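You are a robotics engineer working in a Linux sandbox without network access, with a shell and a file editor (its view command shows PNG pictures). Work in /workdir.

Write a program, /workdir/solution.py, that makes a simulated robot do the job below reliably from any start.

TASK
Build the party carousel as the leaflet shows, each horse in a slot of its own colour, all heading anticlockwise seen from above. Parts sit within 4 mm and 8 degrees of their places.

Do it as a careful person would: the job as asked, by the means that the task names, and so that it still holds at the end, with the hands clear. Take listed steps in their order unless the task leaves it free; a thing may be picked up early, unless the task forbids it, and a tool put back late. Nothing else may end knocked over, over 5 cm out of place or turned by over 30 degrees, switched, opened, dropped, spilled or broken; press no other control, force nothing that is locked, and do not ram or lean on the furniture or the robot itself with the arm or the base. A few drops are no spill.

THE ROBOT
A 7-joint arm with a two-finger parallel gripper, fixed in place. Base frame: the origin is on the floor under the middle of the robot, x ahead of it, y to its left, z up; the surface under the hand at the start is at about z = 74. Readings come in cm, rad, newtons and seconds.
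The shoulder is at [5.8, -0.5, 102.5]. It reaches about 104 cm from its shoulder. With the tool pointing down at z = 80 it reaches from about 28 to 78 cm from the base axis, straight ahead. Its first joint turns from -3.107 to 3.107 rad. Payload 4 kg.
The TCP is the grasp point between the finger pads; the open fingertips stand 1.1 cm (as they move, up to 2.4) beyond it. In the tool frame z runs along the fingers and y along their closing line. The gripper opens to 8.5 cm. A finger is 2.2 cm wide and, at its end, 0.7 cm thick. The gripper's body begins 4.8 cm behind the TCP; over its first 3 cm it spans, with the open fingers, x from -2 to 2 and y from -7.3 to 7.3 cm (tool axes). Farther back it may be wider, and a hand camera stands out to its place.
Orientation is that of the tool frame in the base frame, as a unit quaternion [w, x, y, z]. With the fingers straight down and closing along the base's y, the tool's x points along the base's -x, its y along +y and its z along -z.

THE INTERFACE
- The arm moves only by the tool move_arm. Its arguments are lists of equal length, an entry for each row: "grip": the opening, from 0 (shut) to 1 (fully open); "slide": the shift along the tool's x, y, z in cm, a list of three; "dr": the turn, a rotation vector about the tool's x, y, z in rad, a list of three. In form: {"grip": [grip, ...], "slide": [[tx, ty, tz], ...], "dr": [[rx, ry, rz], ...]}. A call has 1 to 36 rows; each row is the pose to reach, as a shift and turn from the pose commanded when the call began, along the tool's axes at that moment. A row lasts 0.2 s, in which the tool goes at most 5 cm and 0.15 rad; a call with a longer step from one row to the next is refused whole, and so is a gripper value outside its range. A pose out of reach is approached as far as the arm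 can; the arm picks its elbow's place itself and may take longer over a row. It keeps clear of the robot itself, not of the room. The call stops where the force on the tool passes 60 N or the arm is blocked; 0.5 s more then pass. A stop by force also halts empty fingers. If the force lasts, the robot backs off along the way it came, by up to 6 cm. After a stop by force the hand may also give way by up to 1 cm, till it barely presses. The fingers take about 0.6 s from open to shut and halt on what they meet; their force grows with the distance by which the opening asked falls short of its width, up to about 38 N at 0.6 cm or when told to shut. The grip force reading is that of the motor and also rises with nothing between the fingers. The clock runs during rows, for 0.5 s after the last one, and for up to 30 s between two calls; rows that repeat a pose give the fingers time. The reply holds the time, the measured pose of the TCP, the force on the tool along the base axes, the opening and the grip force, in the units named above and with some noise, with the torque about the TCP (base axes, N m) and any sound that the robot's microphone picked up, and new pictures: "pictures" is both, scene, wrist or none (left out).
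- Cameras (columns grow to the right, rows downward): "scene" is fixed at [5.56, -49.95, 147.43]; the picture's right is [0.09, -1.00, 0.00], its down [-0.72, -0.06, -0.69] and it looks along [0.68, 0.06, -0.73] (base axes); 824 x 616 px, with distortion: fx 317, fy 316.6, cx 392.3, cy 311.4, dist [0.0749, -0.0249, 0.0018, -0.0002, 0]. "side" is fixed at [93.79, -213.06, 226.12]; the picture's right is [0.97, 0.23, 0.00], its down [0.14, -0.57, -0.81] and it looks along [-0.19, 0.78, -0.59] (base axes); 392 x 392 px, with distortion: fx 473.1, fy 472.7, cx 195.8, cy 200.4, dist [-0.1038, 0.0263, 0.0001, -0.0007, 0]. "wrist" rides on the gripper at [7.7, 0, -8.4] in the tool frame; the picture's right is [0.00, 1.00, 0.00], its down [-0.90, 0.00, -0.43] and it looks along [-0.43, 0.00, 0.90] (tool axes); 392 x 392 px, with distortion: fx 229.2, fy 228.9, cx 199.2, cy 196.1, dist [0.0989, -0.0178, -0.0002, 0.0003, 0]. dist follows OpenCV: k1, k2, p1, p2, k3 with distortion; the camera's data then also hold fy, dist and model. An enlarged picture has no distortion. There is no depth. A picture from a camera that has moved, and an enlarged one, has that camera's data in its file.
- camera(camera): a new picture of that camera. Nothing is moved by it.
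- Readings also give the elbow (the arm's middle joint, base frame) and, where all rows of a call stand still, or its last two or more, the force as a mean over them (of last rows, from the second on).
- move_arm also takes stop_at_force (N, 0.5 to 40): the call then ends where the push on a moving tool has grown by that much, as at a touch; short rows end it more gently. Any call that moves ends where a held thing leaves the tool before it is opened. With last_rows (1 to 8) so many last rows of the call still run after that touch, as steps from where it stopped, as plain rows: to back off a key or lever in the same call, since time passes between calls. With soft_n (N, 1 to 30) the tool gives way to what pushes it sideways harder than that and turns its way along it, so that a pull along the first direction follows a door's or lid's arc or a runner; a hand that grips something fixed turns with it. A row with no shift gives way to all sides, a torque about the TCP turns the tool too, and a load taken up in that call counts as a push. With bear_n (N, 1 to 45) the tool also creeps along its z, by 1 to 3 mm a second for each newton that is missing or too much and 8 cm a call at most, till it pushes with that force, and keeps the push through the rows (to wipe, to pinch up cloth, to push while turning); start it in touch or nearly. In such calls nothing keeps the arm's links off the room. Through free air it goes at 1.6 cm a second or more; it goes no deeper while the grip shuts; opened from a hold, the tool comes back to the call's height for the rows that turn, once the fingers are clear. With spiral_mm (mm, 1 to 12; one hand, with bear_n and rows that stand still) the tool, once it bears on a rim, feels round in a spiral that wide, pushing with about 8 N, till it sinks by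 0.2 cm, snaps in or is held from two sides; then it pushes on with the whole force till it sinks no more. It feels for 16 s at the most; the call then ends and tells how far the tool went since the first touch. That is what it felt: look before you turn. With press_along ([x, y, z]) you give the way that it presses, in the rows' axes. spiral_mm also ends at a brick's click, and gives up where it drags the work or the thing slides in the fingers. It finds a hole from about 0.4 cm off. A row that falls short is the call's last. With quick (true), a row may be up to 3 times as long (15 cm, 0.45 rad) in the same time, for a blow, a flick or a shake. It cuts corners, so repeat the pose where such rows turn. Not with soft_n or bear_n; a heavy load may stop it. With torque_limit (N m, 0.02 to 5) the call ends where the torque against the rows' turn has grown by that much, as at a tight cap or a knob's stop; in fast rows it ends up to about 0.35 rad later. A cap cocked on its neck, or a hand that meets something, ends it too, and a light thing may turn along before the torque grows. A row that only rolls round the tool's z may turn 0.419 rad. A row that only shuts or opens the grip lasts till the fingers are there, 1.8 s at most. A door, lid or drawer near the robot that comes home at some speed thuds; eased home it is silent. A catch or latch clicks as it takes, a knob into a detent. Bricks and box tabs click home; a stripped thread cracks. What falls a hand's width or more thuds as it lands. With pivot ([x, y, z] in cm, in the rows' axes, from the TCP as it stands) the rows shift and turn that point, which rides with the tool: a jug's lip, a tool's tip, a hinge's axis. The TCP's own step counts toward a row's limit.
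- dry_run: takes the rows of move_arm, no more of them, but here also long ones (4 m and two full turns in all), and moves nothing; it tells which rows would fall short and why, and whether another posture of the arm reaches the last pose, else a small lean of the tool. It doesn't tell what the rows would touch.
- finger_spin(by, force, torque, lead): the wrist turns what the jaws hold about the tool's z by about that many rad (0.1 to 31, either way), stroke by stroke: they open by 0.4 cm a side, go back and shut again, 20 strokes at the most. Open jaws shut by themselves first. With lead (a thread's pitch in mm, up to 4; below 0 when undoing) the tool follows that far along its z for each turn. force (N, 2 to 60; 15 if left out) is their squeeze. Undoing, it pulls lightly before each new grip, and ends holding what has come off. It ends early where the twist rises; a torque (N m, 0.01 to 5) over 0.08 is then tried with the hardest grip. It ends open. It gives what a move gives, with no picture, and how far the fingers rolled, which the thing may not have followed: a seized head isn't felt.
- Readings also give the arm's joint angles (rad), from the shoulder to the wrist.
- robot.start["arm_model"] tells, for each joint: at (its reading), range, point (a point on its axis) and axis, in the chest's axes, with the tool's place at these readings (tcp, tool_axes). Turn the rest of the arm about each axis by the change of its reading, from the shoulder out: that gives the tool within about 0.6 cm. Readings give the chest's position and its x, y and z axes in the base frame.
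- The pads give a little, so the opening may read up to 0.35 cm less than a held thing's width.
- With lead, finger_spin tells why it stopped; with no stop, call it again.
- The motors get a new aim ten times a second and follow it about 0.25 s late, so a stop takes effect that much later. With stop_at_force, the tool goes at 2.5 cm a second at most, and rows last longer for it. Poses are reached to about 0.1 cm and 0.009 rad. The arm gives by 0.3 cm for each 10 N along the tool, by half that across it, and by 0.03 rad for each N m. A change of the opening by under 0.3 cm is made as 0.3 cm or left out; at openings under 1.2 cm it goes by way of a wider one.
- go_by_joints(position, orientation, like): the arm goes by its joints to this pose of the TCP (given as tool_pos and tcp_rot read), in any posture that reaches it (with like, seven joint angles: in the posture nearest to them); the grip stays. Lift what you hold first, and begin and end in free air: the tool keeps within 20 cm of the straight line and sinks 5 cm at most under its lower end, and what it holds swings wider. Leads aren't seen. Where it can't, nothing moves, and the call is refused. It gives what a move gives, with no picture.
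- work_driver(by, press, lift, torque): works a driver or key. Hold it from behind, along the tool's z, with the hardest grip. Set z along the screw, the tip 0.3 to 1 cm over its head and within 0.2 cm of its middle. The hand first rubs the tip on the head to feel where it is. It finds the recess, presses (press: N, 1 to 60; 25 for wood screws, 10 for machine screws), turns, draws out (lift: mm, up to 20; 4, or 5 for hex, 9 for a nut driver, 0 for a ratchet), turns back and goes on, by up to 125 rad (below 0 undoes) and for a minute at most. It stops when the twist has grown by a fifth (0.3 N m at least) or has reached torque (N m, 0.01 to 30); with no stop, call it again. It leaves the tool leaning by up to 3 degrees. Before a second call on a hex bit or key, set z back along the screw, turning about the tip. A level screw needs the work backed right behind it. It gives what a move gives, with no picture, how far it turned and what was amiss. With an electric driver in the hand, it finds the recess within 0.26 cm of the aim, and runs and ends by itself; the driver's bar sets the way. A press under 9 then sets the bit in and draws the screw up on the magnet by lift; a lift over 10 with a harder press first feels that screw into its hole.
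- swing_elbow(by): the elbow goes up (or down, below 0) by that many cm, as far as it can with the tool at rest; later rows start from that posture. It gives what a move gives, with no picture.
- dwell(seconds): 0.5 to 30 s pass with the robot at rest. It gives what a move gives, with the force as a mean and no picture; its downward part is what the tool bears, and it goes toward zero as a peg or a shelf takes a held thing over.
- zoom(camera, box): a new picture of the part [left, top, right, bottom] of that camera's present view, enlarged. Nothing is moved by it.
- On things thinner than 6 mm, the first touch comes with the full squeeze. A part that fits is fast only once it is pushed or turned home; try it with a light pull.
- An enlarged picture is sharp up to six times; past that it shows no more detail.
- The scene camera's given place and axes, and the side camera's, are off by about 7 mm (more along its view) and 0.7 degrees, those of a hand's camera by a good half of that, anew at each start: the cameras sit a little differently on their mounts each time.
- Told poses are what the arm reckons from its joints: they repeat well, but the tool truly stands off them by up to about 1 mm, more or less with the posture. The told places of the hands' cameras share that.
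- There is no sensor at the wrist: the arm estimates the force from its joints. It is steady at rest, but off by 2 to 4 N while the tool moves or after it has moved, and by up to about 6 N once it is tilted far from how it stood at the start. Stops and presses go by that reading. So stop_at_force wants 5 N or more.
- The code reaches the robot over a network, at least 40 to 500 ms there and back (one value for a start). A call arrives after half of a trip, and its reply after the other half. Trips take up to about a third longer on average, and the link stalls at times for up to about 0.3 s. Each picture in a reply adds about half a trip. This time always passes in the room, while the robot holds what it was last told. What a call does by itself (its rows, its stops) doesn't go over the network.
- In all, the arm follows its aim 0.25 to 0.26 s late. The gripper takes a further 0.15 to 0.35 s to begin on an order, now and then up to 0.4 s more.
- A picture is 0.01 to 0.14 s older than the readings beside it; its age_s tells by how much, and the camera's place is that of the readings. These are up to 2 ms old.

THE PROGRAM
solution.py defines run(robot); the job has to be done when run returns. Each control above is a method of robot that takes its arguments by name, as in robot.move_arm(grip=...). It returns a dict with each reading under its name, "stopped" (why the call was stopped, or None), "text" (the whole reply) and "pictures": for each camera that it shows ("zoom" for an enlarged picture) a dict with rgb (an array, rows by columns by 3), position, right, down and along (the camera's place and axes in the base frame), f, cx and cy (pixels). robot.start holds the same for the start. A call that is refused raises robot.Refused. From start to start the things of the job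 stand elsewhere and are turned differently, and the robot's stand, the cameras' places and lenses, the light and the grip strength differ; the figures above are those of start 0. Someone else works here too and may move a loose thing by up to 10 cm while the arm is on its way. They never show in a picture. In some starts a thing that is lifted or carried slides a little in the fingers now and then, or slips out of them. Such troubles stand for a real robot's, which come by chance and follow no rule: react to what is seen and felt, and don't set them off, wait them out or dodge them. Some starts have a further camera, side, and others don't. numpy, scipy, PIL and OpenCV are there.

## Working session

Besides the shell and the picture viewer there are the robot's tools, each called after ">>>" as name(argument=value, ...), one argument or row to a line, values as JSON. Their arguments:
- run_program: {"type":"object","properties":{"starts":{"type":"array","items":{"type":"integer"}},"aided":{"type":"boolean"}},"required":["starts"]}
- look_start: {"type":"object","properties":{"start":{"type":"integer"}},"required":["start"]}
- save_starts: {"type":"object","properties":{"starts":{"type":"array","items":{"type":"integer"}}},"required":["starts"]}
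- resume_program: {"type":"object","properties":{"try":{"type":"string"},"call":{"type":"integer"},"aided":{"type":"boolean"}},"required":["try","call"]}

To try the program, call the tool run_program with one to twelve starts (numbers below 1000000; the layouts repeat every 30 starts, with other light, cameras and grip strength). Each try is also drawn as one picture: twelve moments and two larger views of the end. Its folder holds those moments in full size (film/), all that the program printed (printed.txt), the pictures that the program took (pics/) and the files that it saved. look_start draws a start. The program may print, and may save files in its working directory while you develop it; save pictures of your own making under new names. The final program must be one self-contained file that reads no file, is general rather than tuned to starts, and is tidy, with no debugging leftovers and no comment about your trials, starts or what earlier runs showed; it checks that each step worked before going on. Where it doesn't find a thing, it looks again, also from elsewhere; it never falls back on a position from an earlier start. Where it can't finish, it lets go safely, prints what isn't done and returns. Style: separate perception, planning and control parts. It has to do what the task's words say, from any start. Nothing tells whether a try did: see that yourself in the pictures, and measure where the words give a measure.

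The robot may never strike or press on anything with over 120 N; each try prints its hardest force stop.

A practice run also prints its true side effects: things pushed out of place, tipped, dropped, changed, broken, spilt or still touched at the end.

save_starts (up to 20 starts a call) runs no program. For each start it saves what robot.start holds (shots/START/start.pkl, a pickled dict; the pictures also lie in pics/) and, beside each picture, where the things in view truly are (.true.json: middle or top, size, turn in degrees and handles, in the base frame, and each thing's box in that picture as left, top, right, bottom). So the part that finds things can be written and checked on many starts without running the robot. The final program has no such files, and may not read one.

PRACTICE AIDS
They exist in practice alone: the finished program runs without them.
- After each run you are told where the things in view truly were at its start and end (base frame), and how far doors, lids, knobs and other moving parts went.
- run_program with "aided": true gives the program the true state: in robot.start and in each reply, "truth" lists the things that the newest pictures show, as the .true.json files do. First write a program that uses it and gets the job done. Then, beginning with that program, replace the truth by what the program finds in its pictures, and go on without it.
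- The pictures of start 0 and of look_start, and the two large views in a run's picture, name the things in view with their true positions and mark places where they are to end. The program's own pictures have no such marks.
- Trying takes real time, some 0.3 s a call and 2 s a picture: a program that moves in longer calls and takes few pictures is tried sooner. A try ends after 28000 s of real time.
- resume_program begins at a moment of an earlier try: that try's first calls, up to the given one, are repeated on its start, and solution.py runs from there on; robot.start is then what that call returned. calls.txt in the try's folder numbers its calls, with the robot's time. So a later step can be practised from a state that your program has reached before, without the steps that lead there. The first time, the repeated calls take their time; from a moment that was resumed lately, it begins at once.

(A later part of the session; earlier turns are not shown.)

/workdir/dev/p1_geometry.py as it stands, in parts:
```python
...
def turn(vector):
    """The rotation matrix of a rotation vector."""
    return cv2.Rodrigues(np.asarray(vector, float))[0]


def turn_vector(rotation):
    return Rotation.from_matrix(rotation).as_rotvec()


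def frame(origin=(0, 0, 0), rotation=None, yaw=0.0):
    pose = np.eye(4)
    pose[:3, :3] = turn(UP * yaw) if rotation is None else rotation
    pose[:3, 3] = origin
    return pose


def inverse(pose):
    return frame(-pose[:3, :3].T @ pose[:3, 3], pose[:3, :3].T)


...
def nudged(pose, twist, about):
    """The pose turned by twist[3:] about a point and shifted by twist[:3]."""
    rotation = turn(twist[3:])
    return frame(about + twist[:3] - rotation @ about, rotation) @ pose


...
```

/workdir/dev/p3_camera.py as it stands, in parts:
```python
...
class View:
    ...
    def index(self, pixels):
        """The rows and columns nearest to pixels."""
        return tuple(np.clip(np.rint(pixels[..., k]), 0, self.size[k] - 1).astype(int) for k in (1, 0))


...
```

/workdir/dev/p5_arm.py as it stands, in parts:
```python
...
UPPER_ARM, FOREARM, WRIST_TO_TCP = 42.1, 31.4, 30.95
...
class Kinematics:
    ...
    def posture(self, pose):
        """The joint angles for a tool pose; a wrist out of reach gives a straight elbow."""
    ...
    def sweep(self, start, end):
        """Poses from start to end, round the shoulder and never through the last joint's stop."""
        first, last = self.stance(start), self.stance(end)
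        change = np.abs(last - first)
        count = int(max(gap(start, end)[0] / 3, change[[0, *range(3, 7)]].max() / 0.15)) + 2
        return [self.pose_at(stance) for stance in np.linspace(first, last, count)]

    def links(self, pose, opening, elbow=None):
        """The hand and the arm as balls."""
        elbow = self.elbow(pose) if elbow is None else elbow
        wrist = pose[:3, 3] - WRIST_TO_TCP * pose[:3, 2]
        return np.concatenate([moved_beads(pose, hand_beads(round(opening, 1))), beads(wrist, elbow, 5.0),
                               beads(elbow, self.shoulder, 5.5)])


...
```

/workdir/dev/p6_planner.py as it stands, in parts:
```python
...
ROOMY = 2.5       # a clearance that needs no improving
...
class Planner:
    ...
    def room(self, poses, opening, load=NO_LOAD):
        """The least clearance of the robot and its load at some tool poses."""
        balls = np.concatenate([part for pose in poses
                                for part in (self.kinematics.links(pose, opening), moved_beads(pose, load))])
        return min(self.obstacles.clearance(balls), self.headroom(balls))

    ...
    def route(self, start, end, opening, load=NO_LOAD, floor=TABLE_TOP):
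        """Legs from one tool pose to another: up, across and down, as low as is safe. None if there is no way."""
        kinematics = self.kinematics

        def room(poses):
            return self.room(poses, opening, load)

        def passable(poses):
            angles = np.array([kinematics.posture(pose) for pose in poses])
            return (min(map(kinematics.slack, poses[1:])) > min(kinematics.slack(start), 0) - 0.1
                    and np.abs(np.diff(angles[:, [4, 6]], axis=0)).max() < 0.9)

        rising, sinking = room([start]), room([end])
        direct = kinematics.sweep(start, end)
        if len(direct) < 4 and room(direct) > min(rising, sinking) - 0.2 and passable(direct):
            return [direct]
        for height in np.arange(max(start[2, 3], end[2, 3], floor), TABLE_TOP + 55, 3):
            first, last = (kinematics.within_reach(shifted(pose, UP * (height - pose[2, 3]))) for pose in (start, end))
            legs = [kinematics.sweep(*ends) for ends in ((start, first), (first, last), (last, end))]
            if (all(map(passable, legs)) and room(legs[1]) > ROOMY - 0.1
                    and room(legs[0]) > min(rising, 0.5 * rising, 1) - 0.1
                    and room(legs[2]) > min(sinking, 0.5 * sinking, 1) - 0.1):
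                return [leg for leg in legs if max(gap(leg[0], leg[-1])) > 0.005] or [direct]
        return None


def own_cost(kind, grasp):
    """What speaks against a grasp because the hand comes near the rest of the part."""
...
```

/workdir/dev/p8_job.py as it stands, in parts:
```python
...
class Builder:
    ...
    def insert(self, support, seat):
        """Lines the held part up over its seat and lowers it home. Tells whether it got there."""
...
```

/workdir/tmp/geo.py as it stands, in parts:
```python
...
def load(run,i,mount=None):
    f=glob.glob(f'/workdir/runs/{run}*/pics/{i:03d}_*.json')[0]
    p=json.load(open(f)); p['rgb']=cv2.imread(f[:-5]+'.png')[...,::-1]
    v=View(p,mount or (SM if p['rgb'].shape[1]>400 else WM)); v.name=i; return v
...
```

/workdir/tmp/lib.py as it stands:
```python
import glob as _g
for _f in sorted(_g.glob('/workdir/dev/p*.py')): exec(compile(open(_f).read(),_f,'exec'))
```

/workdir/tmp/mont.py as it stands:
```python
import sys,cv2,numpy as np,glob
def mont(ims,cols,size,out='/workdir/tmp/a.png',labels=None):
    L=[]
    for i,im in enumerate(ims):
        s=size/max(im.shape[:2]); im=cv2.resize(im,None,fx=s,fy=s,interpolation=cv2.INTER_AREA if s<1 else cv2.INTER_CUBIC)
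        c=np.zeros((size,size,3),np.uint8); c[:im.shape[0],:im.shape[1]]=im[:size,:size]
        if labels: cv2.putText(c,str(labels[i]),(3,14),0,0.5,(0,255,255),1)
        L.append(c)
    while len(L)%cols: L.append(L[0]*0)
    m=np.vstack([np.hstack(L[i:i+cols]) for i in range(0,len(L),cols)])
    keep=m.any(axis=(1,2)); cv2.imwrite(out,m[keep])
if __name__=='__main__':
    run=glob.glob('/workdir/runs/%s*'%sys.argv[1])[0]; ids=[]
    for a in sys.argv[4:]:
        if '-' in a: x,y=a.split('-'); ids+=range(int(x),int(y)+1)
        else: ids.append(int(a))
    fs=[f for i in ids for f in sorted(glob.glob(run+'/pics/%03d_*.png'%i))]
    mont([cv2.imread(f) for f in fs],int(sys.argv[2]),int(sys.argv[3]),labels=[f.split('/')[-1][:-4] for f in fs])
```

```bash
cd /workdir; python3 - <<'E'
p='dev/p5_arm.py'; s=open(p).read()
s=s.replace('''    def links(self''','''    def pose_of(self, angles):
        bearing, lean, _, elbow, twist, bend, roll = angles
        upper, fore = (turn(UP * bearing) @ turn([0, angle, 0]) for angle in (lean, lean + elbow))
        hand = fore @ turn(-UP * twist) @ turn([0, bend, 0]) @ turn(UP * (np.pi - roll))
        return frame(self.shoulder + (UPPER_ARM * upper + FOREARM * fore + WRIST_TO_TCP * hand) @ UP, hand)

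    def swing(self, start, end):
        """Poses from start to end with all joints turning evenly."""
        first, last = self.posture(start), self.posture(end)
        count = int(np.abs(last - first).max() / 0.08) + 2
        return [self.pose_of(angles) for angles in np.linspace(first, last, count)]

    def links(self''')
open(p,'w').write(s)
p='dev/p6_planner.py'; s=open(p).read()
a=s.index("            legs = [kinematics.sweep(*ends)"); b=s.index("        return None\n\n\ndef own_cost")
s=s[:a]+'''            up, across, down = (kinematics.sweep(*ends) for ends in ((start, first), (first, last), (last, end)))
            if not passable(across):
                across = kinematics.swing(first, last)
            if (all(map(passable, (up, across, down))) and room(across) > ROOMY - 0.1
                    and room(up) > min(rising, 0.5 * rising, 1) - 0.1
                    and room(down) > min(sinking, 0.5 * sinking, 1) - 0.1):
                return [leg for leg in (up, across, down) if max(gap(leg[0], leg[-1])) > 0.005] or [direct]
'''+s[b:]
open(p,'w').write(s)
E
cd tmp; (python3 p1.py $(seq 0 14) > o1.txt 2>&1 & python3 p1.py $(seq 15 29) > o2.txt 2>&1; wait; cat o1.txt o2.txt) | sed 's/ w[0-9.]* t0.[0-2];/;/g; s/pin; //g; s/blu; //g; s/gre; //g; s/jar; //g'
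```

```text
0 col w2.0 t0.3; gre w0.7 t0.3; dec; pos w3.6 t0.7 show[((1.2), True), ((1.0), True), ((1.1), True), ((1.2), True)]; can; fla w1.8 t0.0 2s
1 col; dec; jar w3.4 t0.3; jar w3.4 t0.5; pos w3.6 t0.0 show[((1.5), True), ((1.4), True)]; can; fla w1.8 t0.0 2s
2 col; dec; pos w3.6 t0.0 show[((1.4), True), ((1.5), True), ((1.3), True), ((1.4), True)]; can; fla w1.8 t0.0 2s
3 col; gre w0.7 t0.3; dec; pos w3.6 t0.4 show[((1.1), True), ((1.2), True), ((0.8), True), ((1.7), True)]; can; fla w1.8 t0.0 2s
4 col; dec; pos w3.6 t0.5 show[((1.1), True), ((1.3), True), ((1.3), True), ((1.3), True)]; can; fla w1.8 t0.3 2s
5 col; dec; pos w3.6 t0.7 show[((1.1), True), ((0.8), True), ((1.1), True), ((1.3), True)]; can; fla w1.8 t0.1 2s
6 col w2.0 t0.4; gre w0.7 t0.3; gre w0.7 t0.3; dec; pos w3.6 t0.0 show[((1.4), True), ((1.3), True), ((1.4), True), ((1.6), True)]; can; fla w1.8 t0.0 2s
7 col; dec; pos w3.6 t0.0 show[((1.5), True), ((1.6), True), ((1.5), True), ((1.4), True)]; can; fla w1.8 t0.1 2s
8 col; dec; jar w3.4 t0.3; pos w3.6 t0.1 show[((1.4), True)]; can; fla w1.8 t0.3 2s
9 col; gre w0.7 t0.3; dec; pos w3.6 t0.0 show[]; can; fla w1.8 t0.0 2s
10 col; dec; jar w3.4 t0.3; pos w3.6 t0.5 show[((1.2), True), ((1.4), True), ((1.0), True), ((1.2), True)]; can; fla w1.8 t0.1 2s
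11 col w2.0 t0.7; dec; pos w3.6 t0.5 show[((1.2), True), ((1.2), True), ((1.4), True), ((1.4), True)]; can; fla w1.8 t0.5 2s
12 col; dec; pos w3.6 t0.4 show[((1.3), True), ((1.3), True), ((1.6), True), ((1.4), True)]; can; fla w1.8 t0.8 2s
13 col; dec; pos w3.6 t0.7 show[((1.1), True), ((1.0), True), ((1.0), True), ((1.4), True)]; can; fla w1.8 t0.1 NOROUTE2 2s
14 col w2.0 t0.4; dec; pos w3.6 t0.8 show[((0.9), True), ((0.8), True), ((0.6), True), ((0.5), True)]; can; fla w1.8 t0.0 2s
15 col w2.0 t0.5; dec; jar w3.4 t0.3; pos w3.6 t0.5 show[((1.1), True), ((1.0), True), ((1.1), True), ((1.3), True)]; can; fla w1.8 t0.0 2s
16 col w2.0 t0.5; dec; pos w3.6 t0.5 show[((1.1), True), ((1.4), True), ((1.2), True), ((1.2), True)]; can; flag:absent 2s
17 column:absent; dec; pos w3.6 t0.0 show[((1.4), True)]; can; flag:absent 2s
18 col; dec; pos w3.6 t0.1 show[((1.6), True), ((1.4), True), ((1.6), True), ((1.7), True)]; can; flag:absent 2s
19 col w2.0 t0.3; dec; pos w3.6 t0.0 show[((1.5), True), ((1.5), True), ((1.3), True), ((1.4), True)]; can; fla w1.8 t0.1 3s
20 col; dec; jar w3.4 t0.3; jar w3.4 t0.4; pos w3.6 t0.3 show[((1.2), True), ((1.1), True), ((1.4), True), ((1.6), True)]; can; fla w1.8 t0.0 2s
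21 col; dec; pos w3.6 t0.3 show[((1.5), True), ((1.5), True), ((1.3), True), ((1.7), True)]; can; fla w1.8 t0.4 2s
22 col; dec; pos w3.6 t0.7 show[((1.0), True), ((1.2), True), ((1.4), True), ((1.7), True)]; can; fla w1.8 t0.1 2s
23 col; dec; pos w3.6 t0.4 show[((1.2), True), ((1.0), True), ((1.2), True), ((1.0), True)]; can; fla w1.8 t0.0 2s
24 col w3.6 t0.5; dec; pos w3.6 t0.3 show[((1.3), True), ((1.5), True), ((1.5), True), ((1.5), True)]; can; fla w1.8 t0.0 2s
25 col; dec; pos w3.6 t0.4 show[((1.4), True), ((1.2), True), ((1.7), True), ((1.7), True)]; can; fla w1.8 t0.5 2s
26 col; dec; jar w3.4 t0.3; pos w3.6 t0.0 show[((1.5), True), ((1.3), True), ((1.4), True), ((1.7), True)]; can; fla w1.8 t0.0 2s
27 col w2.0 t0.3; dec; pos w3.6 t0.5 show[((1.2), True), ((1.1), True), ((0.9), True), ((1.3), True)]; can; fla w1.8 t0.5 2s
28 col; dec; jar w3.4 t0.3; pos w3.6 t0.0 show[((1.5), True), ((1.6), True), ((1.4), True)]; can; fla w1.8 t0.1 2s
29 col; dec; pos w3.6 t0.4 show[((1.0), True), ((1.0), True), ((0.9), True), ((1.2), True)]; can; fla w1.8 t0.3 2s
```

>>> run_program(
  starts=[0],
  aided=true,
)

```text
start 0: the program ran to its end; ended at 544 s after 349 calls; force stops 0; side effects: carousel jar1 is still touched; picture: runs/011_start0/film.png
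truly, at the start (base frame, cm): carousel base middle [44.0, -25.0, 75.8], turned -90.0 degrees; pink horse middle [39.5, 3.4, 79.6], turned -96.0 degrees; blue horse middle [34.2, 13.0, 79.6], turned -96.0 degrees; green horse middle [32.2, -4.9, 79.6], turned -96.0 degrees; pink horse middle [38.5, -5.6, 79.6], turned -96.0 degrees; blue horse middle [40.5, 12.3, 79.6], turned -96.0 degrees; green horse middle [33.2, 4.1, 79.6], turned -96.0 degrees; striped column middle [66.8, -40.6, 81.0], turned -111.0 degrees; carousel deck middle [41.5, -51.7, 74.9], turned -12.0 degrees; favour jar middle [66.6, 9.7, 76.1], turned -79.0 degrees; favour jar middle [50.2, 8.2, 76.1], turned -167.0 degrees; favour jar middle [64.6, -18.3, 76.1], turned -119.0 degrees; favour jar middle [58.1, 10.2, 76.1], turned 172.0 degrees; upper post middle [67.0, -61.5, 77.4], turned -114.0 degrees; striped canopy middle [56.7, -4.8, 76.2], turned 92.0 degrees; carousel flag middle [62.1, -26.5, 77.0], turned 104.0 degrees
truly, at the end (base frame, cm): carousel base middle [44.0, -25.0, 75.8], turned -90.0 degrees; pink horse middle [44.1, -32.4, 80.4], turned 0.0 degrees; blue horse middle [37.6, -21.3, 80.4], turned -120.0 degrees; green horse middle [37.6, -28.6, 80.4], turned -60.0 degrees; pink horse middle [44.0, -17.6, 80.4], turned -180.0 degrees; blue horse middle [50.4, -28.7, 80.4], turned 60.0 degrees; green horse middle [50.4, -21.3, 80.4], turned 120.0 degrees; striped column middle [43.8, -25.6, 83.0], turned -90.0 degrees; carousel deck middle [43.7, -26.0, 87.0], turned 0.0 degrees; favour jar middle [43.1, -33.9, 90.8], turned -93.0 degrees; favour jar middle [39.0, -22.0, 89.1], turned 148.0 degrees; favour jar middle [64.6, -18.3, 76.1], turned -119.0 degrees; favour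 jar middle [44.2, -33.7, 87.0], turned -124.0 degrees; upper post middle [67.0, -61.5, 77.4], turned -114.0 degrees; striped canopy middle [56.7, -4.8, 76.2], turned 92.0 degrees; column holder middle [57.5, -44.0, 75.1], turned -90.0 degrees
Trying again: the jar does not sit properly.
Trying again: the jar does not sit properly.
Trying again: the arm did not get where it was sent.
pport, seat):
           ~~~~~~~~~~~^^^^^^^^^^^^^^^
  File "/workdir/dev/p8_job.py", line 317, in insert
    self.arm.steer(shifted(support.pose @ within, UP * (seat.depth + 0.5)) @ self.grasp.tool)
    ~~~~~~~~~~~~~~^^^^^^^^^^^^^^^^^^^^^^^^^^^^^^^^^^^^^^^^^^^^^^^^^^^^^^^^^^^^^^^^^^^^^^^^^^^
  File "/workdir/dev/p7_control.py", line 71, in steer
    self.move(aim, 1.5)
    ~~~~~~~~~^^^^^^^^^^
  File "/workdir/dev/p7_control.py", line 58, in move
    self.travel([[self.aim, pose]], step)
    ~~~~~~~~~~~^^^^^^^^^^^^^^^^^^^^^^^^^^
  File "/workdir/dev/p7_control.py", line 55, in travel
    raise Setback("the arm did not get where it was sent")
lib.Setback: the arm did not get where it was sent
```

```bash
cd /workdir; cut -c1-220 runs/011_start0/notes.txt | grep -v "^ " | head -120
```

```text
#19 t62 c13 inspect column <0.77 n149 [ 0.09 -0.19  0.    0.    0.    1.36]>
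#25 t71 c14 grip column 2.00
#29 t77 c14 measure column <0.65 n296 [-0.04  0.06 -0.06  0.12 -0.21 -0.18]> <0.69 n433 [-0.05  0.02 -0.01  0.    0.   -0.03]>
#32 t79 c14 measure column <0.63 n297 [-0.    0.02 -0.02 -0.04  0.04  0.03]> <0.66 n421 [ 0.    0.   -0.01  0.    0.   -0.  ]>
#36 t83 c14 before column [ 43.91 -24.92  75.93][ 0.   0.  90.2] [ 43.93 -24.95  77.81][ 0.1 -0.3 90.5]
#37 t86 c14 after column [ 43.91 -24.92  75.93][ 0.   0.  90.2] [ 43.94 -24.9   75.78][ 0.1 -0.3 90.3]
#40 t90 c14 seated column <0.68 n139 [ 0.04 -0.07 -0.03  0.07  0.04  0.36]> <0.64 n293 [ 0.05 -0.06  0.01  0.    0.    0.16]> [-0.01  0.01 -0.04][ 0.  -0.1  0.2]
#42 t93 c14 inspect pink horse <0.73 n169 [ 0.13  0.05 -0.   -0.1   0.05 -0.  ]>
#53 t107 c15 grip pink horse 0.80
#57 t114 c15 measure pink horse <0.83 n366 [-0.01  0.11 -0.05  0.01  0.49 -0.13]> <0.65 n412 [-0.03  0.06 -0.03  0.    0.   -0.23]>
#63 t119 c15 measure pink horse <0.83 n366 [ 0.01  0.02 -0.05  0.13 -0.06 -0.07]> <0.60 n375 [ 0.01  0.01 -0.03  0.    0.    0.06]>
#67 t123 c15 before pink horse [ 43.92 -17.51  75.79][  -0.    -0.  -179.8] [ 43.95 -17.55  77.22][   0.3    0.6 -179.6]
#68 t126 c15 after pink horse [ 43.92 -17.51  75.79][  -0.    -0.  -179.8] [ 43.92 -17.6   75.66][   0.2   -0.  -179.6]
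#71 t130 c15 seated pink horse <0.67 n147 [ 0.01 -0.02 -0.03  0.81  0.24  0.2 ]> <0.73 n222 [-0.   -0.07  0.01  0.    0.    0.07]> [-0.02 -0.05 -0.05][-0.8 -0.2  0.1]
#73 t133 c15 inspect blue horse <0.57 n168 [ 0.2   0.04 -0.   -0.03  0.39 -0.29]>
#84 t147 c16 grip blue horse 0.80
#88 t155 c16 measure blue horse <0.81 n354 [-0.02  0.02 -0.11 -0.34 -0.14 -0.15]> <0.55 n348 [ 0.01  0.05  0.01  0.    0.   -0.16]>
#92 t158 c16 measure blue horse <0.78 n357 [ 0.01  0.02 -0.01  0.15  0.07  0.07]> <0.56 n317 [ 0.01  0.01  0.    0.    0.   -0.04]>
#96 t162 c16 before blue horse [ 37.55 -21.22  75.82][  -0.    -0.  -119.9] [ 37.57 -21.14  77.3 ][   0.3    0.5 -119.6]
#97 t165 c16 after blue horse [ 37.55 -21.22  75.82][  -0.    -0.  -119.9] [ 37.61 -21.18  75.66][   0.3    0.5 -119.6]
#100 t169 c16 seated blue horse <0.71 n147 [ 0.01  0.01 -0.07  0.02  0.09  0.09]> <0.73 n208 [ 0.03 -0.01  0.    0.    0.   -0.01]> [-0.01 -0.02 -0.07][-0.1 -0.   0.1]
#102 t171 c16 inspect green horse <0.84 n190 [ 0.11  0.1  -0.   -0.05  0.28 -0.1 ]>
#113 t185 c17 grip green horse 0.80
#117 t193 c17 measure green horse <0.85 n495 [-0.14 -0.   -0.11  0.42 -0.35  0.08]> <0.71 n321 [-0.05 -0.01  0.02  0.    0.   -0.  ]>
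#121 t195 c17 measure green horse <0.87 n402 [-0.01 -0.03  0.01 -0.25 -0.09 -0.06]> <0.59 n295 [-0.   -0.    0.01  0.    0.    0.07]>
#125 t199 c17 before green horse [ 37.53 -28.66  75.85][  0.    0.  -59.9] [ 37.5  -28.61  77.36][ -0.1  -0.1 -60. ]
#126 t202 c17 after green horse [ 37.53 -28.66  75.85][  0.    0.  -59.9] [ 37.52 -28.57  75.73][ -0.1  -0.1 -60. ]
#129 t206 c17 seated green horse <0.88 n181 [-0.01  0.02 -0.08 -0.14  0.32  0.18]> <0.72 n166 [-0.   -0.03 -0.01  0.    0.   -0.08]> [-0.04  0.01 -0.07][-0.3  0.   0.3]
#131 t210 c17 inspect pink horse <0.63 n173 [ 0.09  0.03 -0.    0.05  0.31 -0.26]>
#142 t224 c18 grip pink horse 0.80
#147 t235 c18 measure pink horse <0.75 n358 [ 0.01  0.03 -0.16  0.68 -0.29  0.04]> <0.60 n363 [ 0.    0.04 -0.01  0.    0.    0.06]>
#153 t240 c18 measure pink horse <0.76 n349 [-0.02  0.04  0.01 -0.13  0.33  0.16]> <0.67 n334 [-0.01  0.   -0.    0.    0.    0.02]>
#157 t244 c18 before pink horse [ 43.94 -32.33  75.83][0.  0.  0.1] [ 43.97 -32.36  77.25][ 0.1 -0.   0.2]
#158 t247 c18 after pink horse [ 43.94 -32.33  75.83][0.  0.  0.1] [ 43.99 -32.32  75.74][ 0.  -0.1  0.3]
#161 t251 c18 seated pink horse <0.66 n148 [ 0.05  0.   -0.03 -0.16  0.04  0.01]> <0.73 n204 [ 0.01 -0.01 -0.    0.    0.   -0.12]> [ 0.06  0.02 -0.03][-0.2  0.   0.1]
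#163 t256 c18 inspect blue horse <0.59 n166 [ 0.15  0.02 -0.   -0.05 -0.05 -0.07]>
#171 t267 c19 grip blue horse 0.80
#176 t278 c19 measure blue horse <0.80 n370 [-0.09  0.08 -0.15  0.45  0.11 -0.16]> <0.74 n263 [-0.02  0.01 -0.02  0.    0.    0.22]>
#182 t283 c19 measure blue horse <0.79 n369 [-0.01  0.01  0.01 -0.14 -0.12 -0.  ]> <0.71 n261 [ 0.01  0.   -0.    0.    0.   -0.06]>
#186 t287 c19 before blue horse [ 50.34 -28.61  75.8 ][ 0.   0.  60.2] [ 50.29 -28.65  77.26][-0.1 -0.2 60.4]
#187 t290 c19 after blue horse [ 50.34 -28.61  75.8 ][ 0.   0.  60.2] [ 50.35 -28.65  75.66][-0.1 -0.2 60.4]
#190 t294 c19 seated blue horse <0.75 n146 [-0.04 -0.05 -0.06  0.17  0.08  0.24]> <0.73 n156 [-0.02 -0.06  0.    0.    0.    0.01]> [ 0.    0.02 -0.06][ 0.2 -0.1  0.2]
#192 t297 c19 inspect green horse <0.69 n172 [ 0.11  0.11 -0.    0.05  0.17 -0.35]>
#197 t305 c20 grip green horse 0.80
#201 t314 c20 measure green horse <0.78 n445 [ 0.07  0.11 -0.2   0.38  0.64  0.03]> <0.64 n332 [ 0.04  0.04 -0.    0.    0.   -0.12]>
#207 t319 c20 measure green horse <0.63 n383 [ 0.02  0.02 -0.03 -0.08  0.05  0.08]> <0.56 n344 [ 0.02  0.01 -0.02  0.    0.   -0.08]>
#211 t323 c20 before green horse [ 50.37 -21.23  75.78][  0.   0. 120.] [ 50.33 -21.27  77.26][  0.1  -0.1 120. ]
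#212 t326 c20 after green horse [ 50.37 -21.23  75.78][  0.   0. 120.] [ 50.3  -21.19  75.67][  0.1  -0.1 119.9]
#215 t330 c20 seated green horse <0.86 n153 [ 0.02 -0.   -0.05  0.1   0.25  0.15]> <0.73 n184 [ 0.02 -0.05  0.    0.    0.    0.2 ]> [ 0.02 -0.03 -0.05][ 0.2 -0.2 -0. ]
#218 t335 c20 inspect deck <0.73 n232 [-0.07 -0.07 -0.    0.    0.   -0.05]>
#227 t347 c21 grip deck 3.92
#231 t355 c22 measure deck <0.61 n411 [-0.04  0.02  0.03  0.01  0.68  0.12]> <0.69 n82 [-0.06  0.08 -0.    0.    0.    0.11]>
#234 t357 c22 measure deck <0.67 n400 [ 0.01 -0.   -0.01 -0.01  0.   -0.02]> <0.53 n63 [ 0.    0.   -0.    0.    0.   -0.12]>
#235 t358 c22 before deck [ 43.92 -24.9   85.83][ 0.   0.  90.4] [ 43.92 -24.88  90.13][ 0.1 -0.  90.4]
#236 t364 c22 after deck [ 43.92 -24.9   85.83][ 0.   0.  90.4] [ 43.93 -24.92  85.9 ][ 0.1 -0.  90.4]
#239 t368 c22 seated deck <0.75 n279 [ 0.06 -0.03 -0.03  0.04 -0.12  0.06]> <0.86 n7 [-0.03 -0.05 -0.    0.    0.    0.06]> [ 0.02 -0.1  -0.03][-0.1 -0.   0. ]
#241 t372 c22 inspect jar <0.85 n156 [ 0.25  0.01 -0.    0.    0.    0.  ]>
#252 t385 c23 grip jar 3.33
#256 t393 c23 measure jar <0.68 n344 [-0.02  0.01 -0.02  0.5  -0.84 -0.  ]> <0.70 n190 [ 0.05  0.03  0.    0.    0.   -0.07]>
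#262 t398 c23 measure jar <0.69 n337 [-0.08  0.    0.   -0.2   0.79 -0.  ]> <0.56 n179 [-0.02  0.03  0.    0.    0.   -0.07]>
#266 t402 c23 before jar [ 39.41 -20.38  86.34][  0.    0.  -44.7] [ 39.45 -20.27  87.25][  0.   -0.  -44.6]
#267 t405 c23 after jar [ 39.41 -20.38  86.34][  0.    0.  -44.7] [ 39.46 -20.29  86.18][  0.   -0.  -44.7]
#270 t409 c24 seated jar <0.86 n147 [-0.    0.03 -0.04  0.04  2.03  0.  ]> <0.45 n116 [-0.11 -0.    0.01  0.    0.    0.15]> [ 0.02  0.05 -0.04][-1.4  1.5 -0.2]
#272 t413 c24 inspect jar <0.85 n155 [ 0.35 -0.05 -0.    0.    0.    0.  ]>
#283 t427 c24 grip jar 3.28
#287 t435 c25 measure jar <0.58 n315 [-0.12  0.02  0.02  0.32 -1.08 -0.  ]> <0.28 n170 [-0.31  0.04 -0.    0.    0.   -0.03]>
#293 t440 c25 measure jar <0.48 n298 [ 0.01 -0.   -0.05 -0.21  0.92 -0.01]> <0.06 n165 [-0.   -0.03  0.    0.    0.    0.03]>
#298 t451 c31 before jar [ 39.49 -29.58  86.34][  0.    0.  -44.6] [ 39.49 -29.54  87.24][  0.3   0.1 -44.7]
#299 t453 c31 after jar [ 39.49 -29.58  86.34][  0.    0.  -44.6] [ 39.47 -29.59  86.22][  0.4   0.1 -44.7]
#302 t457 c32 seated jar <0.61 n135 [ 0.13  0.06 -0.05  0.4   0.62  0.  ]> <0.08 n107 [ 0.1   0.02  0.    0.    0.   -0.09]> [-0.45 -0.07 -0.05][-0.2  0.7  0.1]
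#302 t457 c32 PRINT  Trying again: the jar does not sit properly.
#312 t471 c32 grip jar 3.28
#316 t474 c32 measure jar <0.51 n343 [-0.02  0.02 -0.14 -0.28 -2.19 -0.01]> <0.05 n218 [-0.18  0.08  0.    0.    0.    0.34]>
#321 t484 c40 measure jar <0.50 n317 [-0.06  0.02  0.04 -0.13  0.33  0.  ]> <0.01 n209 [-0.01 -0.01 -0.    0.    0.   -0.  ]>
#326 t495 c46 before jar [ 41.17 -30.41  86.34][  0.    0.  -44.7] [ 41.08 -30.38  87.23][  0.3  -0.1 -44.7]
#327 t498 c46 STOP  stopped in row 9: the force on the tool changed by as much as was asked; the commanded pos [-1.3  0.4 -0.8]
#327 t498 c46 after jar [ 41.17 -30.41  86.34][  0.    0.  -44.7] [ 41.07 -30.49  86.56][  0.4  -0.  -44.7]
#330 t501 c47 seated jar <0.17 n118 [-0.18  0.02 -0.03 -0.02 -0.81  0.  ]> <0.07 n136 [ 0.02 -0.06  0.    0.    0.    0.03]> [-1.17  0.64 -0.03][ 0.4 -0.5 -0. ]
#330 t501 c47 PRINT  Trying again: the jar does not sit properly.
#332 t506 c47 inspect jar <0.92 n159 [ 0.26 -0.19 -0.    0.    0.    0.  ]>
#343 t524 c51 grip jar 3.33
#347 t532 c51 measure jar <0.52 n318 [ 0.07  0.1  -0.15  0.94 -0.81 -0.  ]> <0.00 n274 [ 0.2  -0.    0.    0.    0.   -1.04]>
#349 t544 c61 PRINT  Trying again: the arm did not get where it was sent.
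#349 t544 c61 EXC  Traceback (most recent call last):
lib.Setback: the arm did not get where it was sent
```

View /workdir/runs/011_start0/film.png

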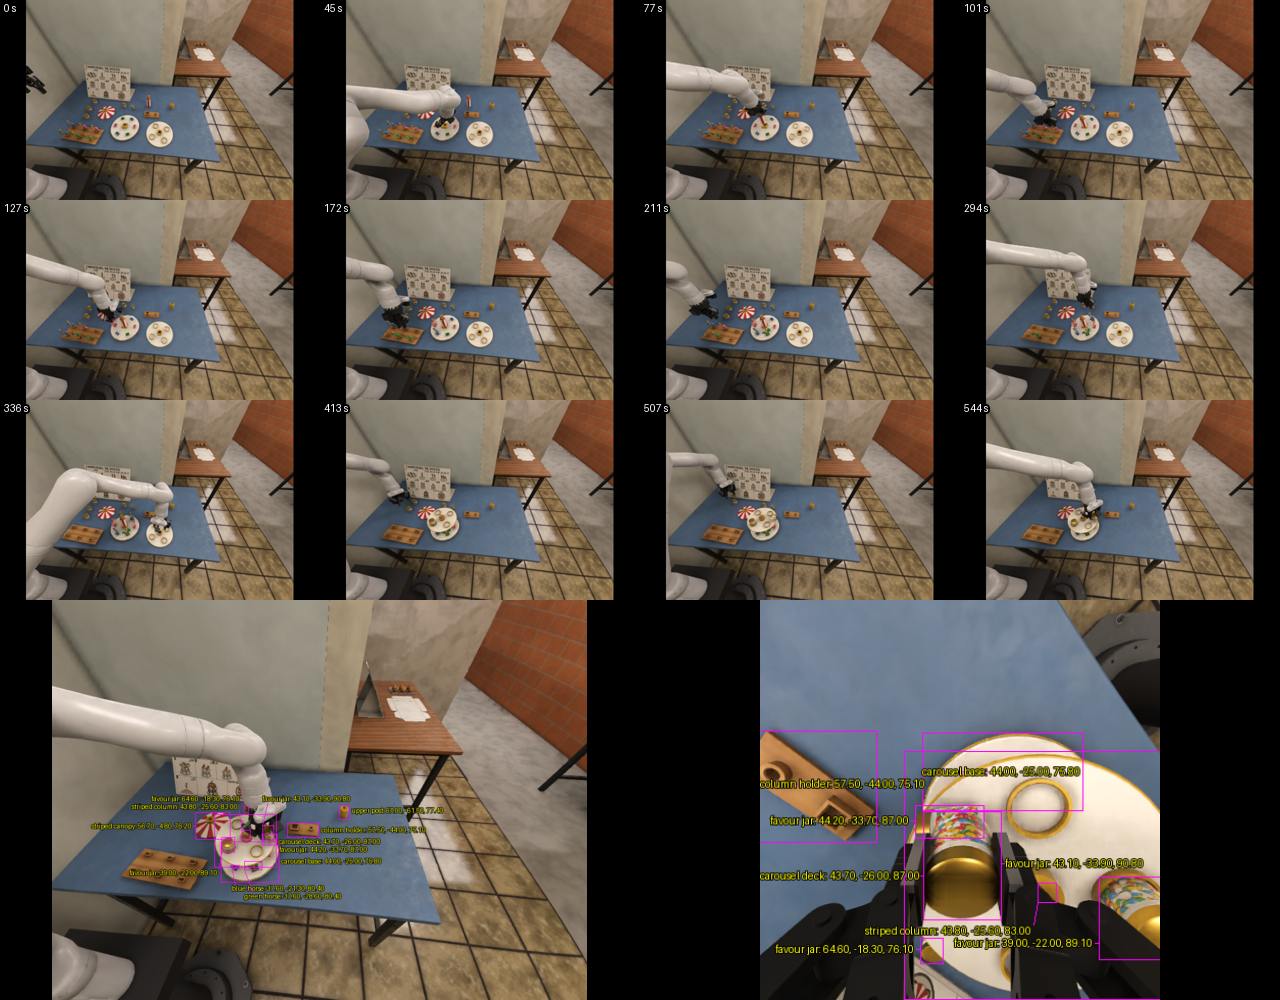

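```bash
cd /workdir; ls -la --time-style=full-iso runs/011_start0 | head -20; ls runs/011_start0/pics | wc -l; cat > tmp/rl.py <<'E'
"""reads a run's log"""
from geo import *
def readlog(run):
    d=glob.glob('/workdir/runs/%s*'%run)[0]; f=open(d+'/log.pkl','rb'); L=[]
    while True:
        try: L.append(pickle.load(f))
        except EOFError: return L
if __name__=='__main__':
    L=readlog(sys.argv[1]); a,b=int(sys.argv[2]),int(sys.argv[3]); ims=[];lab=[]
    for i in range(a,min(b+1,len(L))):
        for c,p in (L[i][2].get('pictures') or {}).items():
            if len(sys.argv)>6 and c not in sys.argv[6]: continue
            ims.append(np.ascontiguousarray(p['rgb'][...,::-1])); lab.append('%d %s'%(i,c))
    mont(ims,int(sys.argv[4]),int(sys.argv[5]),labels=lab); print(len(ims))
E
python3 tmp/rl.py 011 229 302 4 400 wrist,zoom
python3 - <<'E'
import sys; sys.path.insert(0,'/workdir/tmp')
from rl import *
L=readlog('011')
for i in list(range(236,303)):
    n,kw,r=L[i]
    if r.get('truth') and n in('camera','zoom'):
        print(i,[(t['name'][-6:],t['centre'],t['tilt']) for t in r['truth'] if t['name'][-4:] in('deck','lumn')])
    if i in (236,266,267,268,269,298,299,300): print(i,n,r['tool_pos'],r['force'],r.get('mean force'))
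E
```

```text
total 86052
drwxr-xr-x  4 agent agent     4096 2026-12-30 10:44:56.137120992 +0000 .
drwxr-xr-x 16 agent agent     4096 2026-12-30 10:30:30.497079609 +0000 ..
-rw-r--r--  1 agent agent     6955 1970-01-01 00:00:00.000000000 +0000 calls.txt
drwxr-xr-x  2 agent agent     4096 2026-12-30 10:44:56.105120991 +0000 film
-rw-r--r--  1 agent agent  1244963 1970-01-01 00:00:00.000000000 +0000 film.png
-rw-r--r--  1 agent agent 86816393 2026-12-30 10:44:03.450957536 +0000 log.pkl
-rw-r--r--  1 agent agent    10149 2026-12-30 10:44:03.453118473 +0000 notes.txt
drwxr-xr-x  2 agent agent    12288 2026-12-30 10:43:30.677991020 +0000 pics
-rw-r--r--  1 agent agent      844 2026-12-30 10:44:03.453118473 +0000 printed.txt
-rw-r--r--  1 agent agent       95 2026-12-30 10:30:30.501790049 +0000 solution.py
188
17
236 move_arm [43.81, -24.94, 88.82] [-1.5, 0.5, 1.9] [-1.64, 0.4, 1.61]
239 [('column', [44.0, -25.0, 82.8], 0), ('l deck', [44.0, -25.0, 86.8], 0)]
241 [('column', [44.0, -25.0, 82.8], 0), ('l deck', [44.0, -25.0, 86.8], 0)]
242 [('column', [44.0, -25.0, 82.8], 0), ('l deck', [44.0, -25.0, 86.8], 0)]
255 [('column', [44.0, -25.0, 82.8], 0), ('l deck', [44.0, -25.0, 86.8], 0)]
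256 [('column', [44.0, -25.0, 82.8], 0), ('l deck', [44.0, -25.0, 86.8], 0)]
261 [('column', [44.0, -25.0, 82.8], 0), ('l deck', [44.0, -25.0, 86.8], 0)]
262 [('column', [44.0, -25.0, 82.8], 0), ('l deck', [44.0, -25.0, 86.8], 0)]
266 move_arm [39.28, -20.35, 91.03] [-0.6, -0.9, -1.5] None
267 move_arm [39.29, -20.37, 89.96] [-0.2, 0.6, 0.4] [-0.37, 0.6, 0.44]
268 move_arm [39.29, -20.37, 89.96] [-0.2, 0.4, -0.5] [-0.18, 0.47, -0.49]
269 move_arm [39.24, -20.4, 96.93] [-1.3, -0.9, -1.6] None
270 [('column', [44.0, -25.0, 82.8], 0), ('l deck', [44.0, -25.0, 86.8], 0)]
272 [('column', [44.0, -25.0, 82.8], 0), ('l deck', [44.0, -25.0, 86.8], 0)]
273 [('column', [44.0, -25.0, 82.8], 0), ('l deck', [44.0, -25.0, 86.8], 0)]
286 [('column', [44.0, -25.0, 82.8], 0), ('l deck', [44.0, -25.0, 86.8], 0)]
287 [('column', [44.0, -25.0, 82.8], 0), ('l deck', [44.0, -25.0, 86.8], 0)]
292 [('column', [44.0, -25.0, 82.8], 0), ('l deck', [44.0, -25.0, 86.8], 0)]
293 [('column', [44.0, -25.0, 82.8], 0), ('l deck', [44.0, -25.0, 86.8], 0)]
294 [('column', [44.0, -25.0, 82.8], 0), ('l deck', [44.0, -25.0, 86.8], 0)]
298 move_arm [39.37, -29.58, 90.87] [-0.5, 0.5, -0.9] None
299 move_arm [39.35, -29.64, 89.85] [-0.8, 0.4, 0.5] [-0.76, 0.35, 0.49]
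300 move_arm [39.36, -29.62, 89.74] [-0.5, 0.3, -0.9] [-0.73, 0.35, -0.45]
302 [('column', [44.0, -25.0, 82.8], 0), ('l deck', [44.0, -25.0, 86.8], 0)]
```

View /workdir/tmp/a.png

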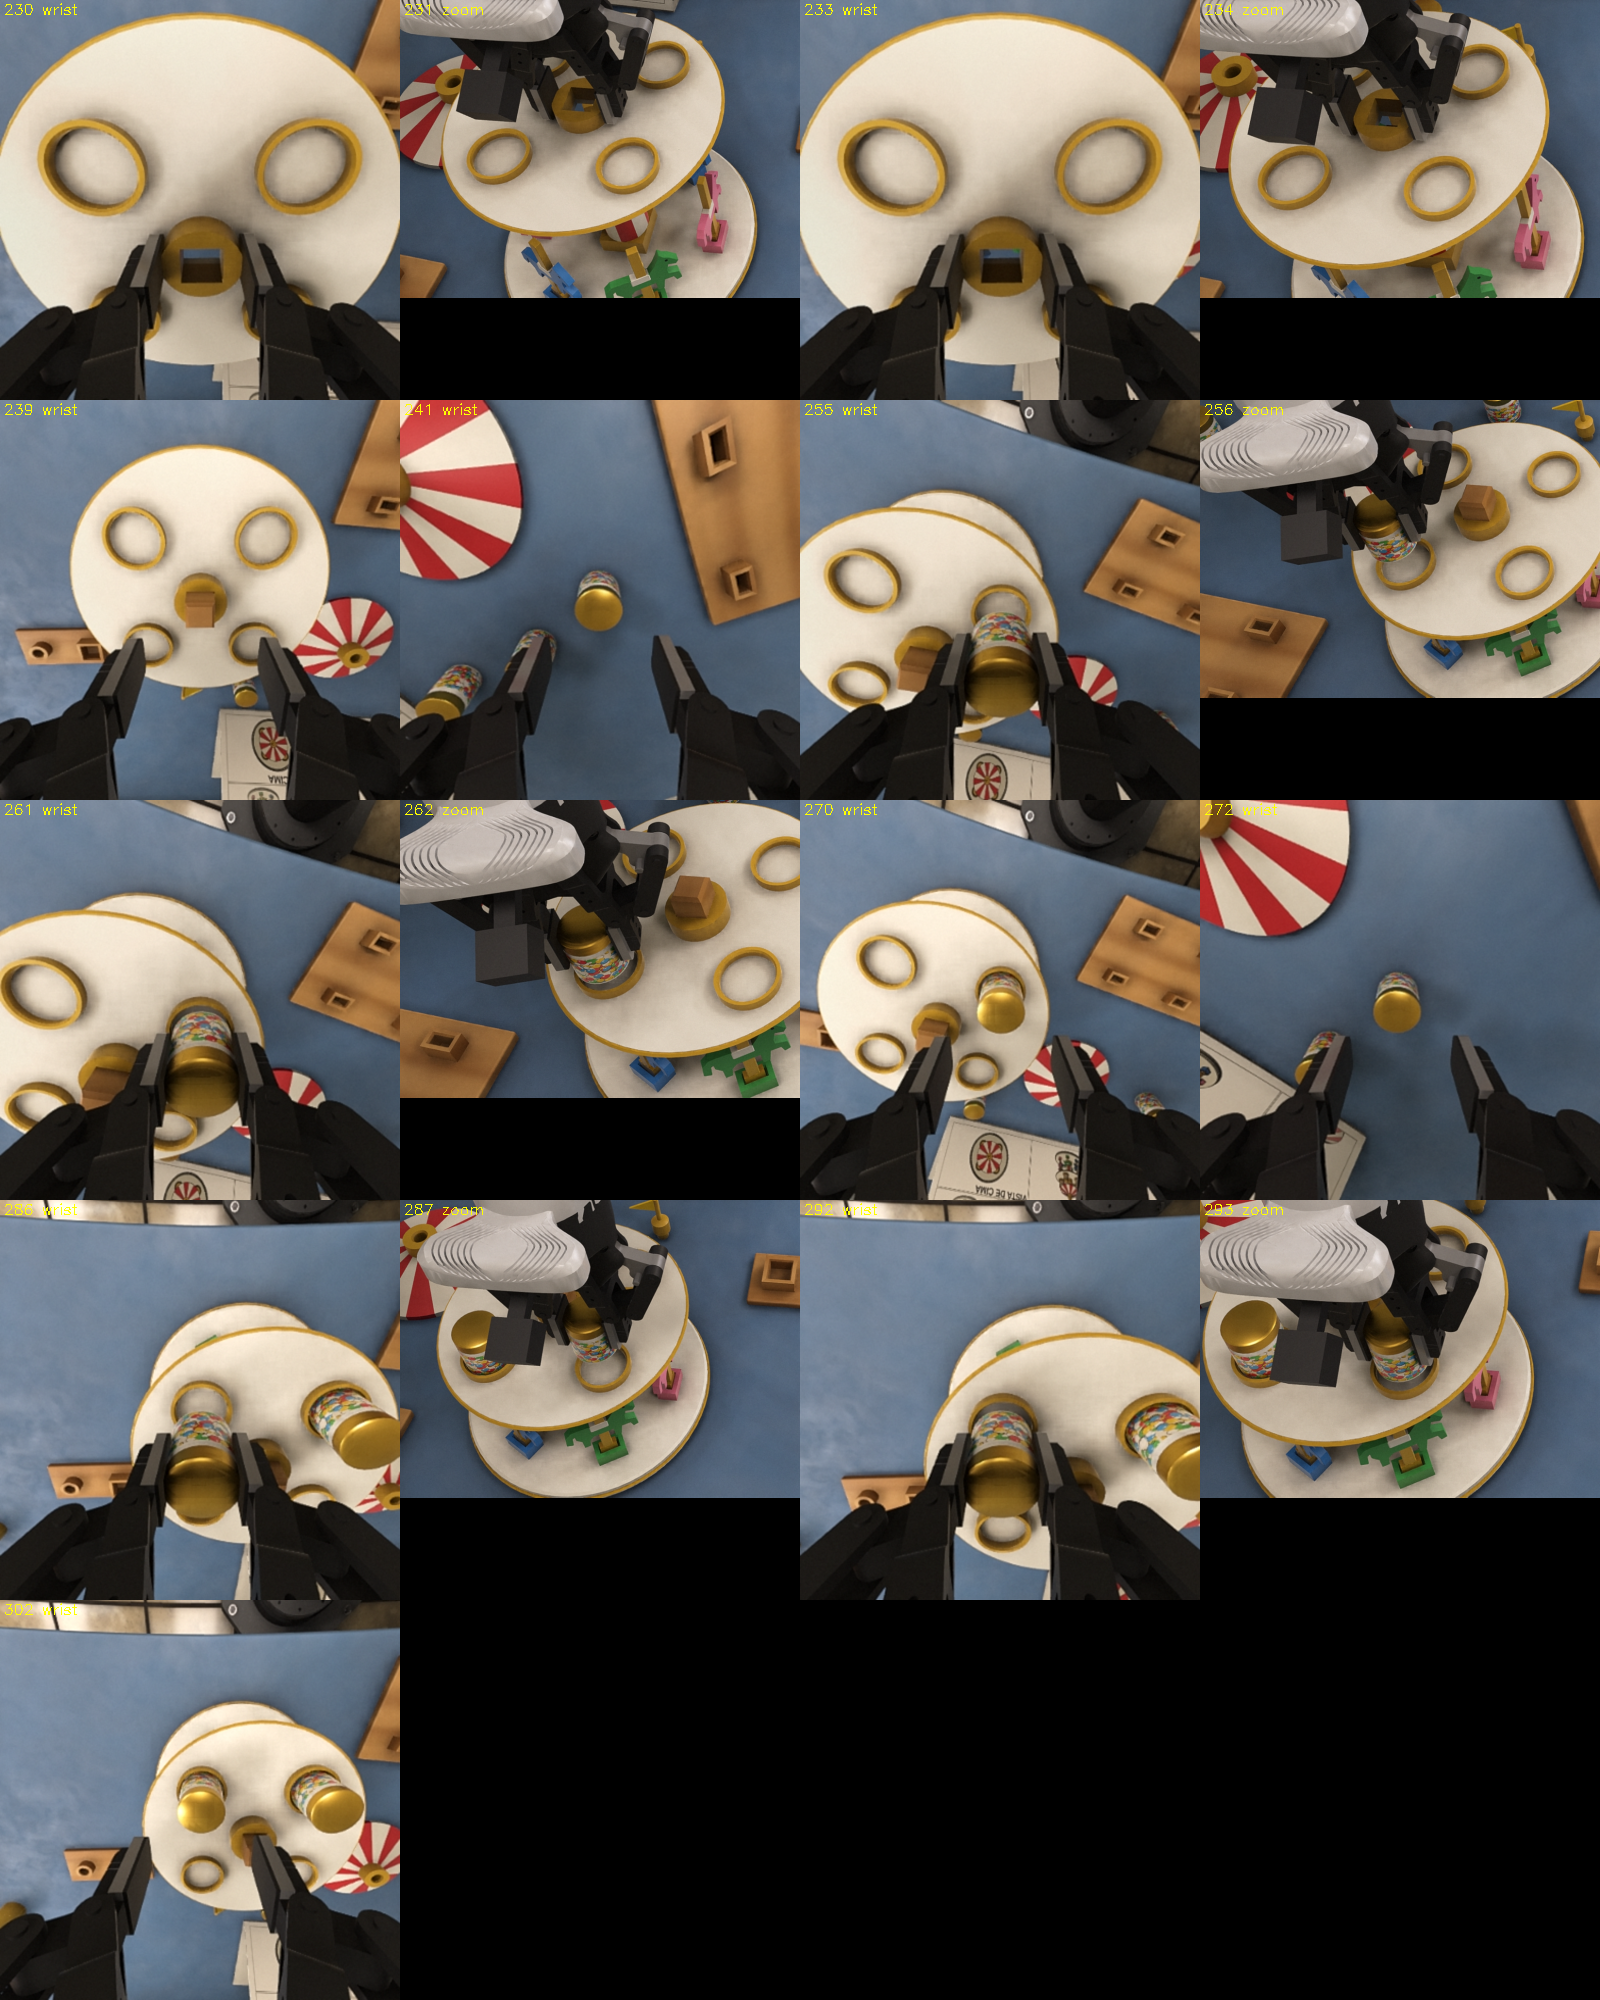

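```bash
cd /workdir; python3 - <<'E'
import sys; sys.path.insert(0,'/workdir/tmp')
from rl import *
np.set_printoptions(precision=3,suppress=True,linewidth=200)
T=frame((1,2,3),yaw=.7)
for k in range(34):
    T=(nudged(T,np.array([.01,0,0,0,0,.001]),T[:3,3])@inverse(T))@T
print('scale after 34 updates',np.linalg.det(T[:3,:3]))
L=readlog('011')
def P(r): return frame(r['tool_pos'],Rotation.from_quat(np.roll(r['tcp_rot'],-1)).as_matrix())
prev=None
for i in range(240,270):
    n,kw,r=L[i]
    if n=='move_arm':
        T=P(r)
        if prev is not None: print(i,len(kw['grip']),'asked',prev[:3,:3]@kw['slide'][-1],'got',T[:3,3]-prev[:3,3],'rot asked',prev[:3,:3]@kw['dr'][-1]*1000,'got',turn_vector(T[:3,:3]@prev[:3,:3].T)*1000,r['t'])
        prev=T
print(L[327][2]['text'][:700])
E
```

```text
scale after 34 updates 3.3175419602754626
243 5 asked [ 0.197  0.01  -2.679] got [ 0.16  0.01 -2.64] rot asked [0. 0. 0.] got [-2.733  0.735 -0.   ] 374.0
244 2 asked [ 0.033 -0.014 -0.039] got [0.02 0.01 0.03] rot asked [0. 0. 0.] got [ 0.999 -1.734 -0.002] 375.0
245 2 asked [ 0.013 -0.024 -0.069] got [ 0.04 -0.1  -0.2 ] rot asked [0. 0. 0.] got [1.734 0.999 0.004] 375.9
246 2 asked [-0.027  0.075  0.131] got [-0.02  0.12  0.18] rot asked [0. 0. 0.] got [-1.734 -0.999 -0.004] 376.9
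247 13 asked [ 0.004 -0.027 -4.549] got [ 0.03 -0.02 -4.57] rot asked [0. 0. 0.] got [0. 0. 0.] 380.1
248 2 asked [-0.037 -0.024  0.021] got [0.   0.   0.02] rot asked [0. 0. 0.] got [0. 0. 0.] 381.0
249 2 asked [-0.037 -0.024  0.001] got [-0.1  -0.08 -0.01] rot asked [0. 0. 0.] got [0. 0. 0.] 382.0
250 2 asked [0.063 0.056 0.011] got [ 0.1   0.09 -0.02] rot asked [0. 0. 0.] got [0. 0. 0.] 382.9
251 2 asked [-0.037 -0.034  0.031] got [-0.08 -0.1   0.13] rot asked [0. 0. 0.] got [-0.004 -0.002  1.733] 383.9
252 3 asked [0. 0. 0.] got [0.   0.   0.01] rot asked [0. 0. 0.] got [0. 0. 0.] 385.4
253 7 asked [-0.004 -0.006  1.5  ] got [0.04 0.   1.45] rot asked [0. 0. 0.] got [0. 0. 0.] 387.4
254 25 asked [-10.984 -28.604  14.141] got [-11.06 -28.53  14.16] rot asked [   4.718   -0.719 -778.028] got [   4.037    0.508 -774.448] 393.0
257 4 asked [ 0.123  0.05  -2.065] got [ 0.19  0.02 -2.06] rot asked [-8.629 14.587 -1.255] got [-10.103  14.753   1.989] 395.1
258 2 asked [-0.069  0.022 -0.005] got [-0.01  0.    0.  ] rot asked [0. 0. 0.] got [0. 0. 0.] 396.0
259 2 asked [-0.059  0.022 -0.005] got [-0.11 -0.02  0.02] rot asked [0. 0. 0.] got [0. 0. 0.] 397.0
260 2 asked [ 0.05   0.043 -0.025] got [ 0.02  0.11 -0.01] rot asked [0. 0. 0.] got [0. 0. 0.] 397.9
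263 2 asked [ 0.108 -0.033 -0.263] got [ 0.14 -0.04 -0.32] rot asked [  3.556 -13.835  -1.247] got [  1.877 -13.886  -7.897] 399.4
264 2 asked [-0.037  0.004  0.056] got [0.   0.   0.02] rot asked [0. 0. 0.] got [0. 0. 0.] 400.4
265 2 asked [-0.037  0.004  0.036] got [-0.1  -0.04  0.12] rot asked [0. 0. 0.] got [0. 0. 0.] 401.3
266 2 asked [ 0.063  0.044 -0.083] got [ 0.1   0.15 -0.12] rot asked [0. 0. 0.] got [-0.004  0.004  1.982] 402.3
267 10 asked [ 0.001  0.001 -1.1  ] got [ 0.01 -0.02 -1.07] rot asked [0. 0. 0.] got [ 0.004 -0.004 -1.982] 404.8
268 3 asked [0. 0. 0.] got [0. 0. 0.] rot asked [0. 0. 0.] got [0. 0. 0.] 406.4
269 8 asked [-0.031  0.024  7.   ] got [-0.05 -0.03  6.97] rot asked [0. 0. 0.] got [-0.004  0.004  1.982] 408.6
t: 497.7
tool_pos: [40.98, -30.56, 90.33]
tcp_rot: [-0.012, -0.003, 1.0, 0.007]
force: [-1.3, 0.4, -0.8]
ft_torque: [0.01, 0.03, 0.12]
opening: 3.28
finger_force: 37.7
joint angles: [-0.51, 0.536, 0.314, 1.644, -0.178, 1.018, -2.257]
elbow: [24.6, -11.11, 138.61]
joints allow a turn about the tool's z of: [1.571, -6.283]
chest position: [0.0, 0.01, 102.48]
chest axes: [[1.0, 0.0, 0.0], [0.0, 1.0, 0.0], [0.0, 0.0, 1.0]]
stopped in row 9: the force on the tool changed by as much as was asked; the commanded pose now lies on the row's line, as far along as the tool got
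```

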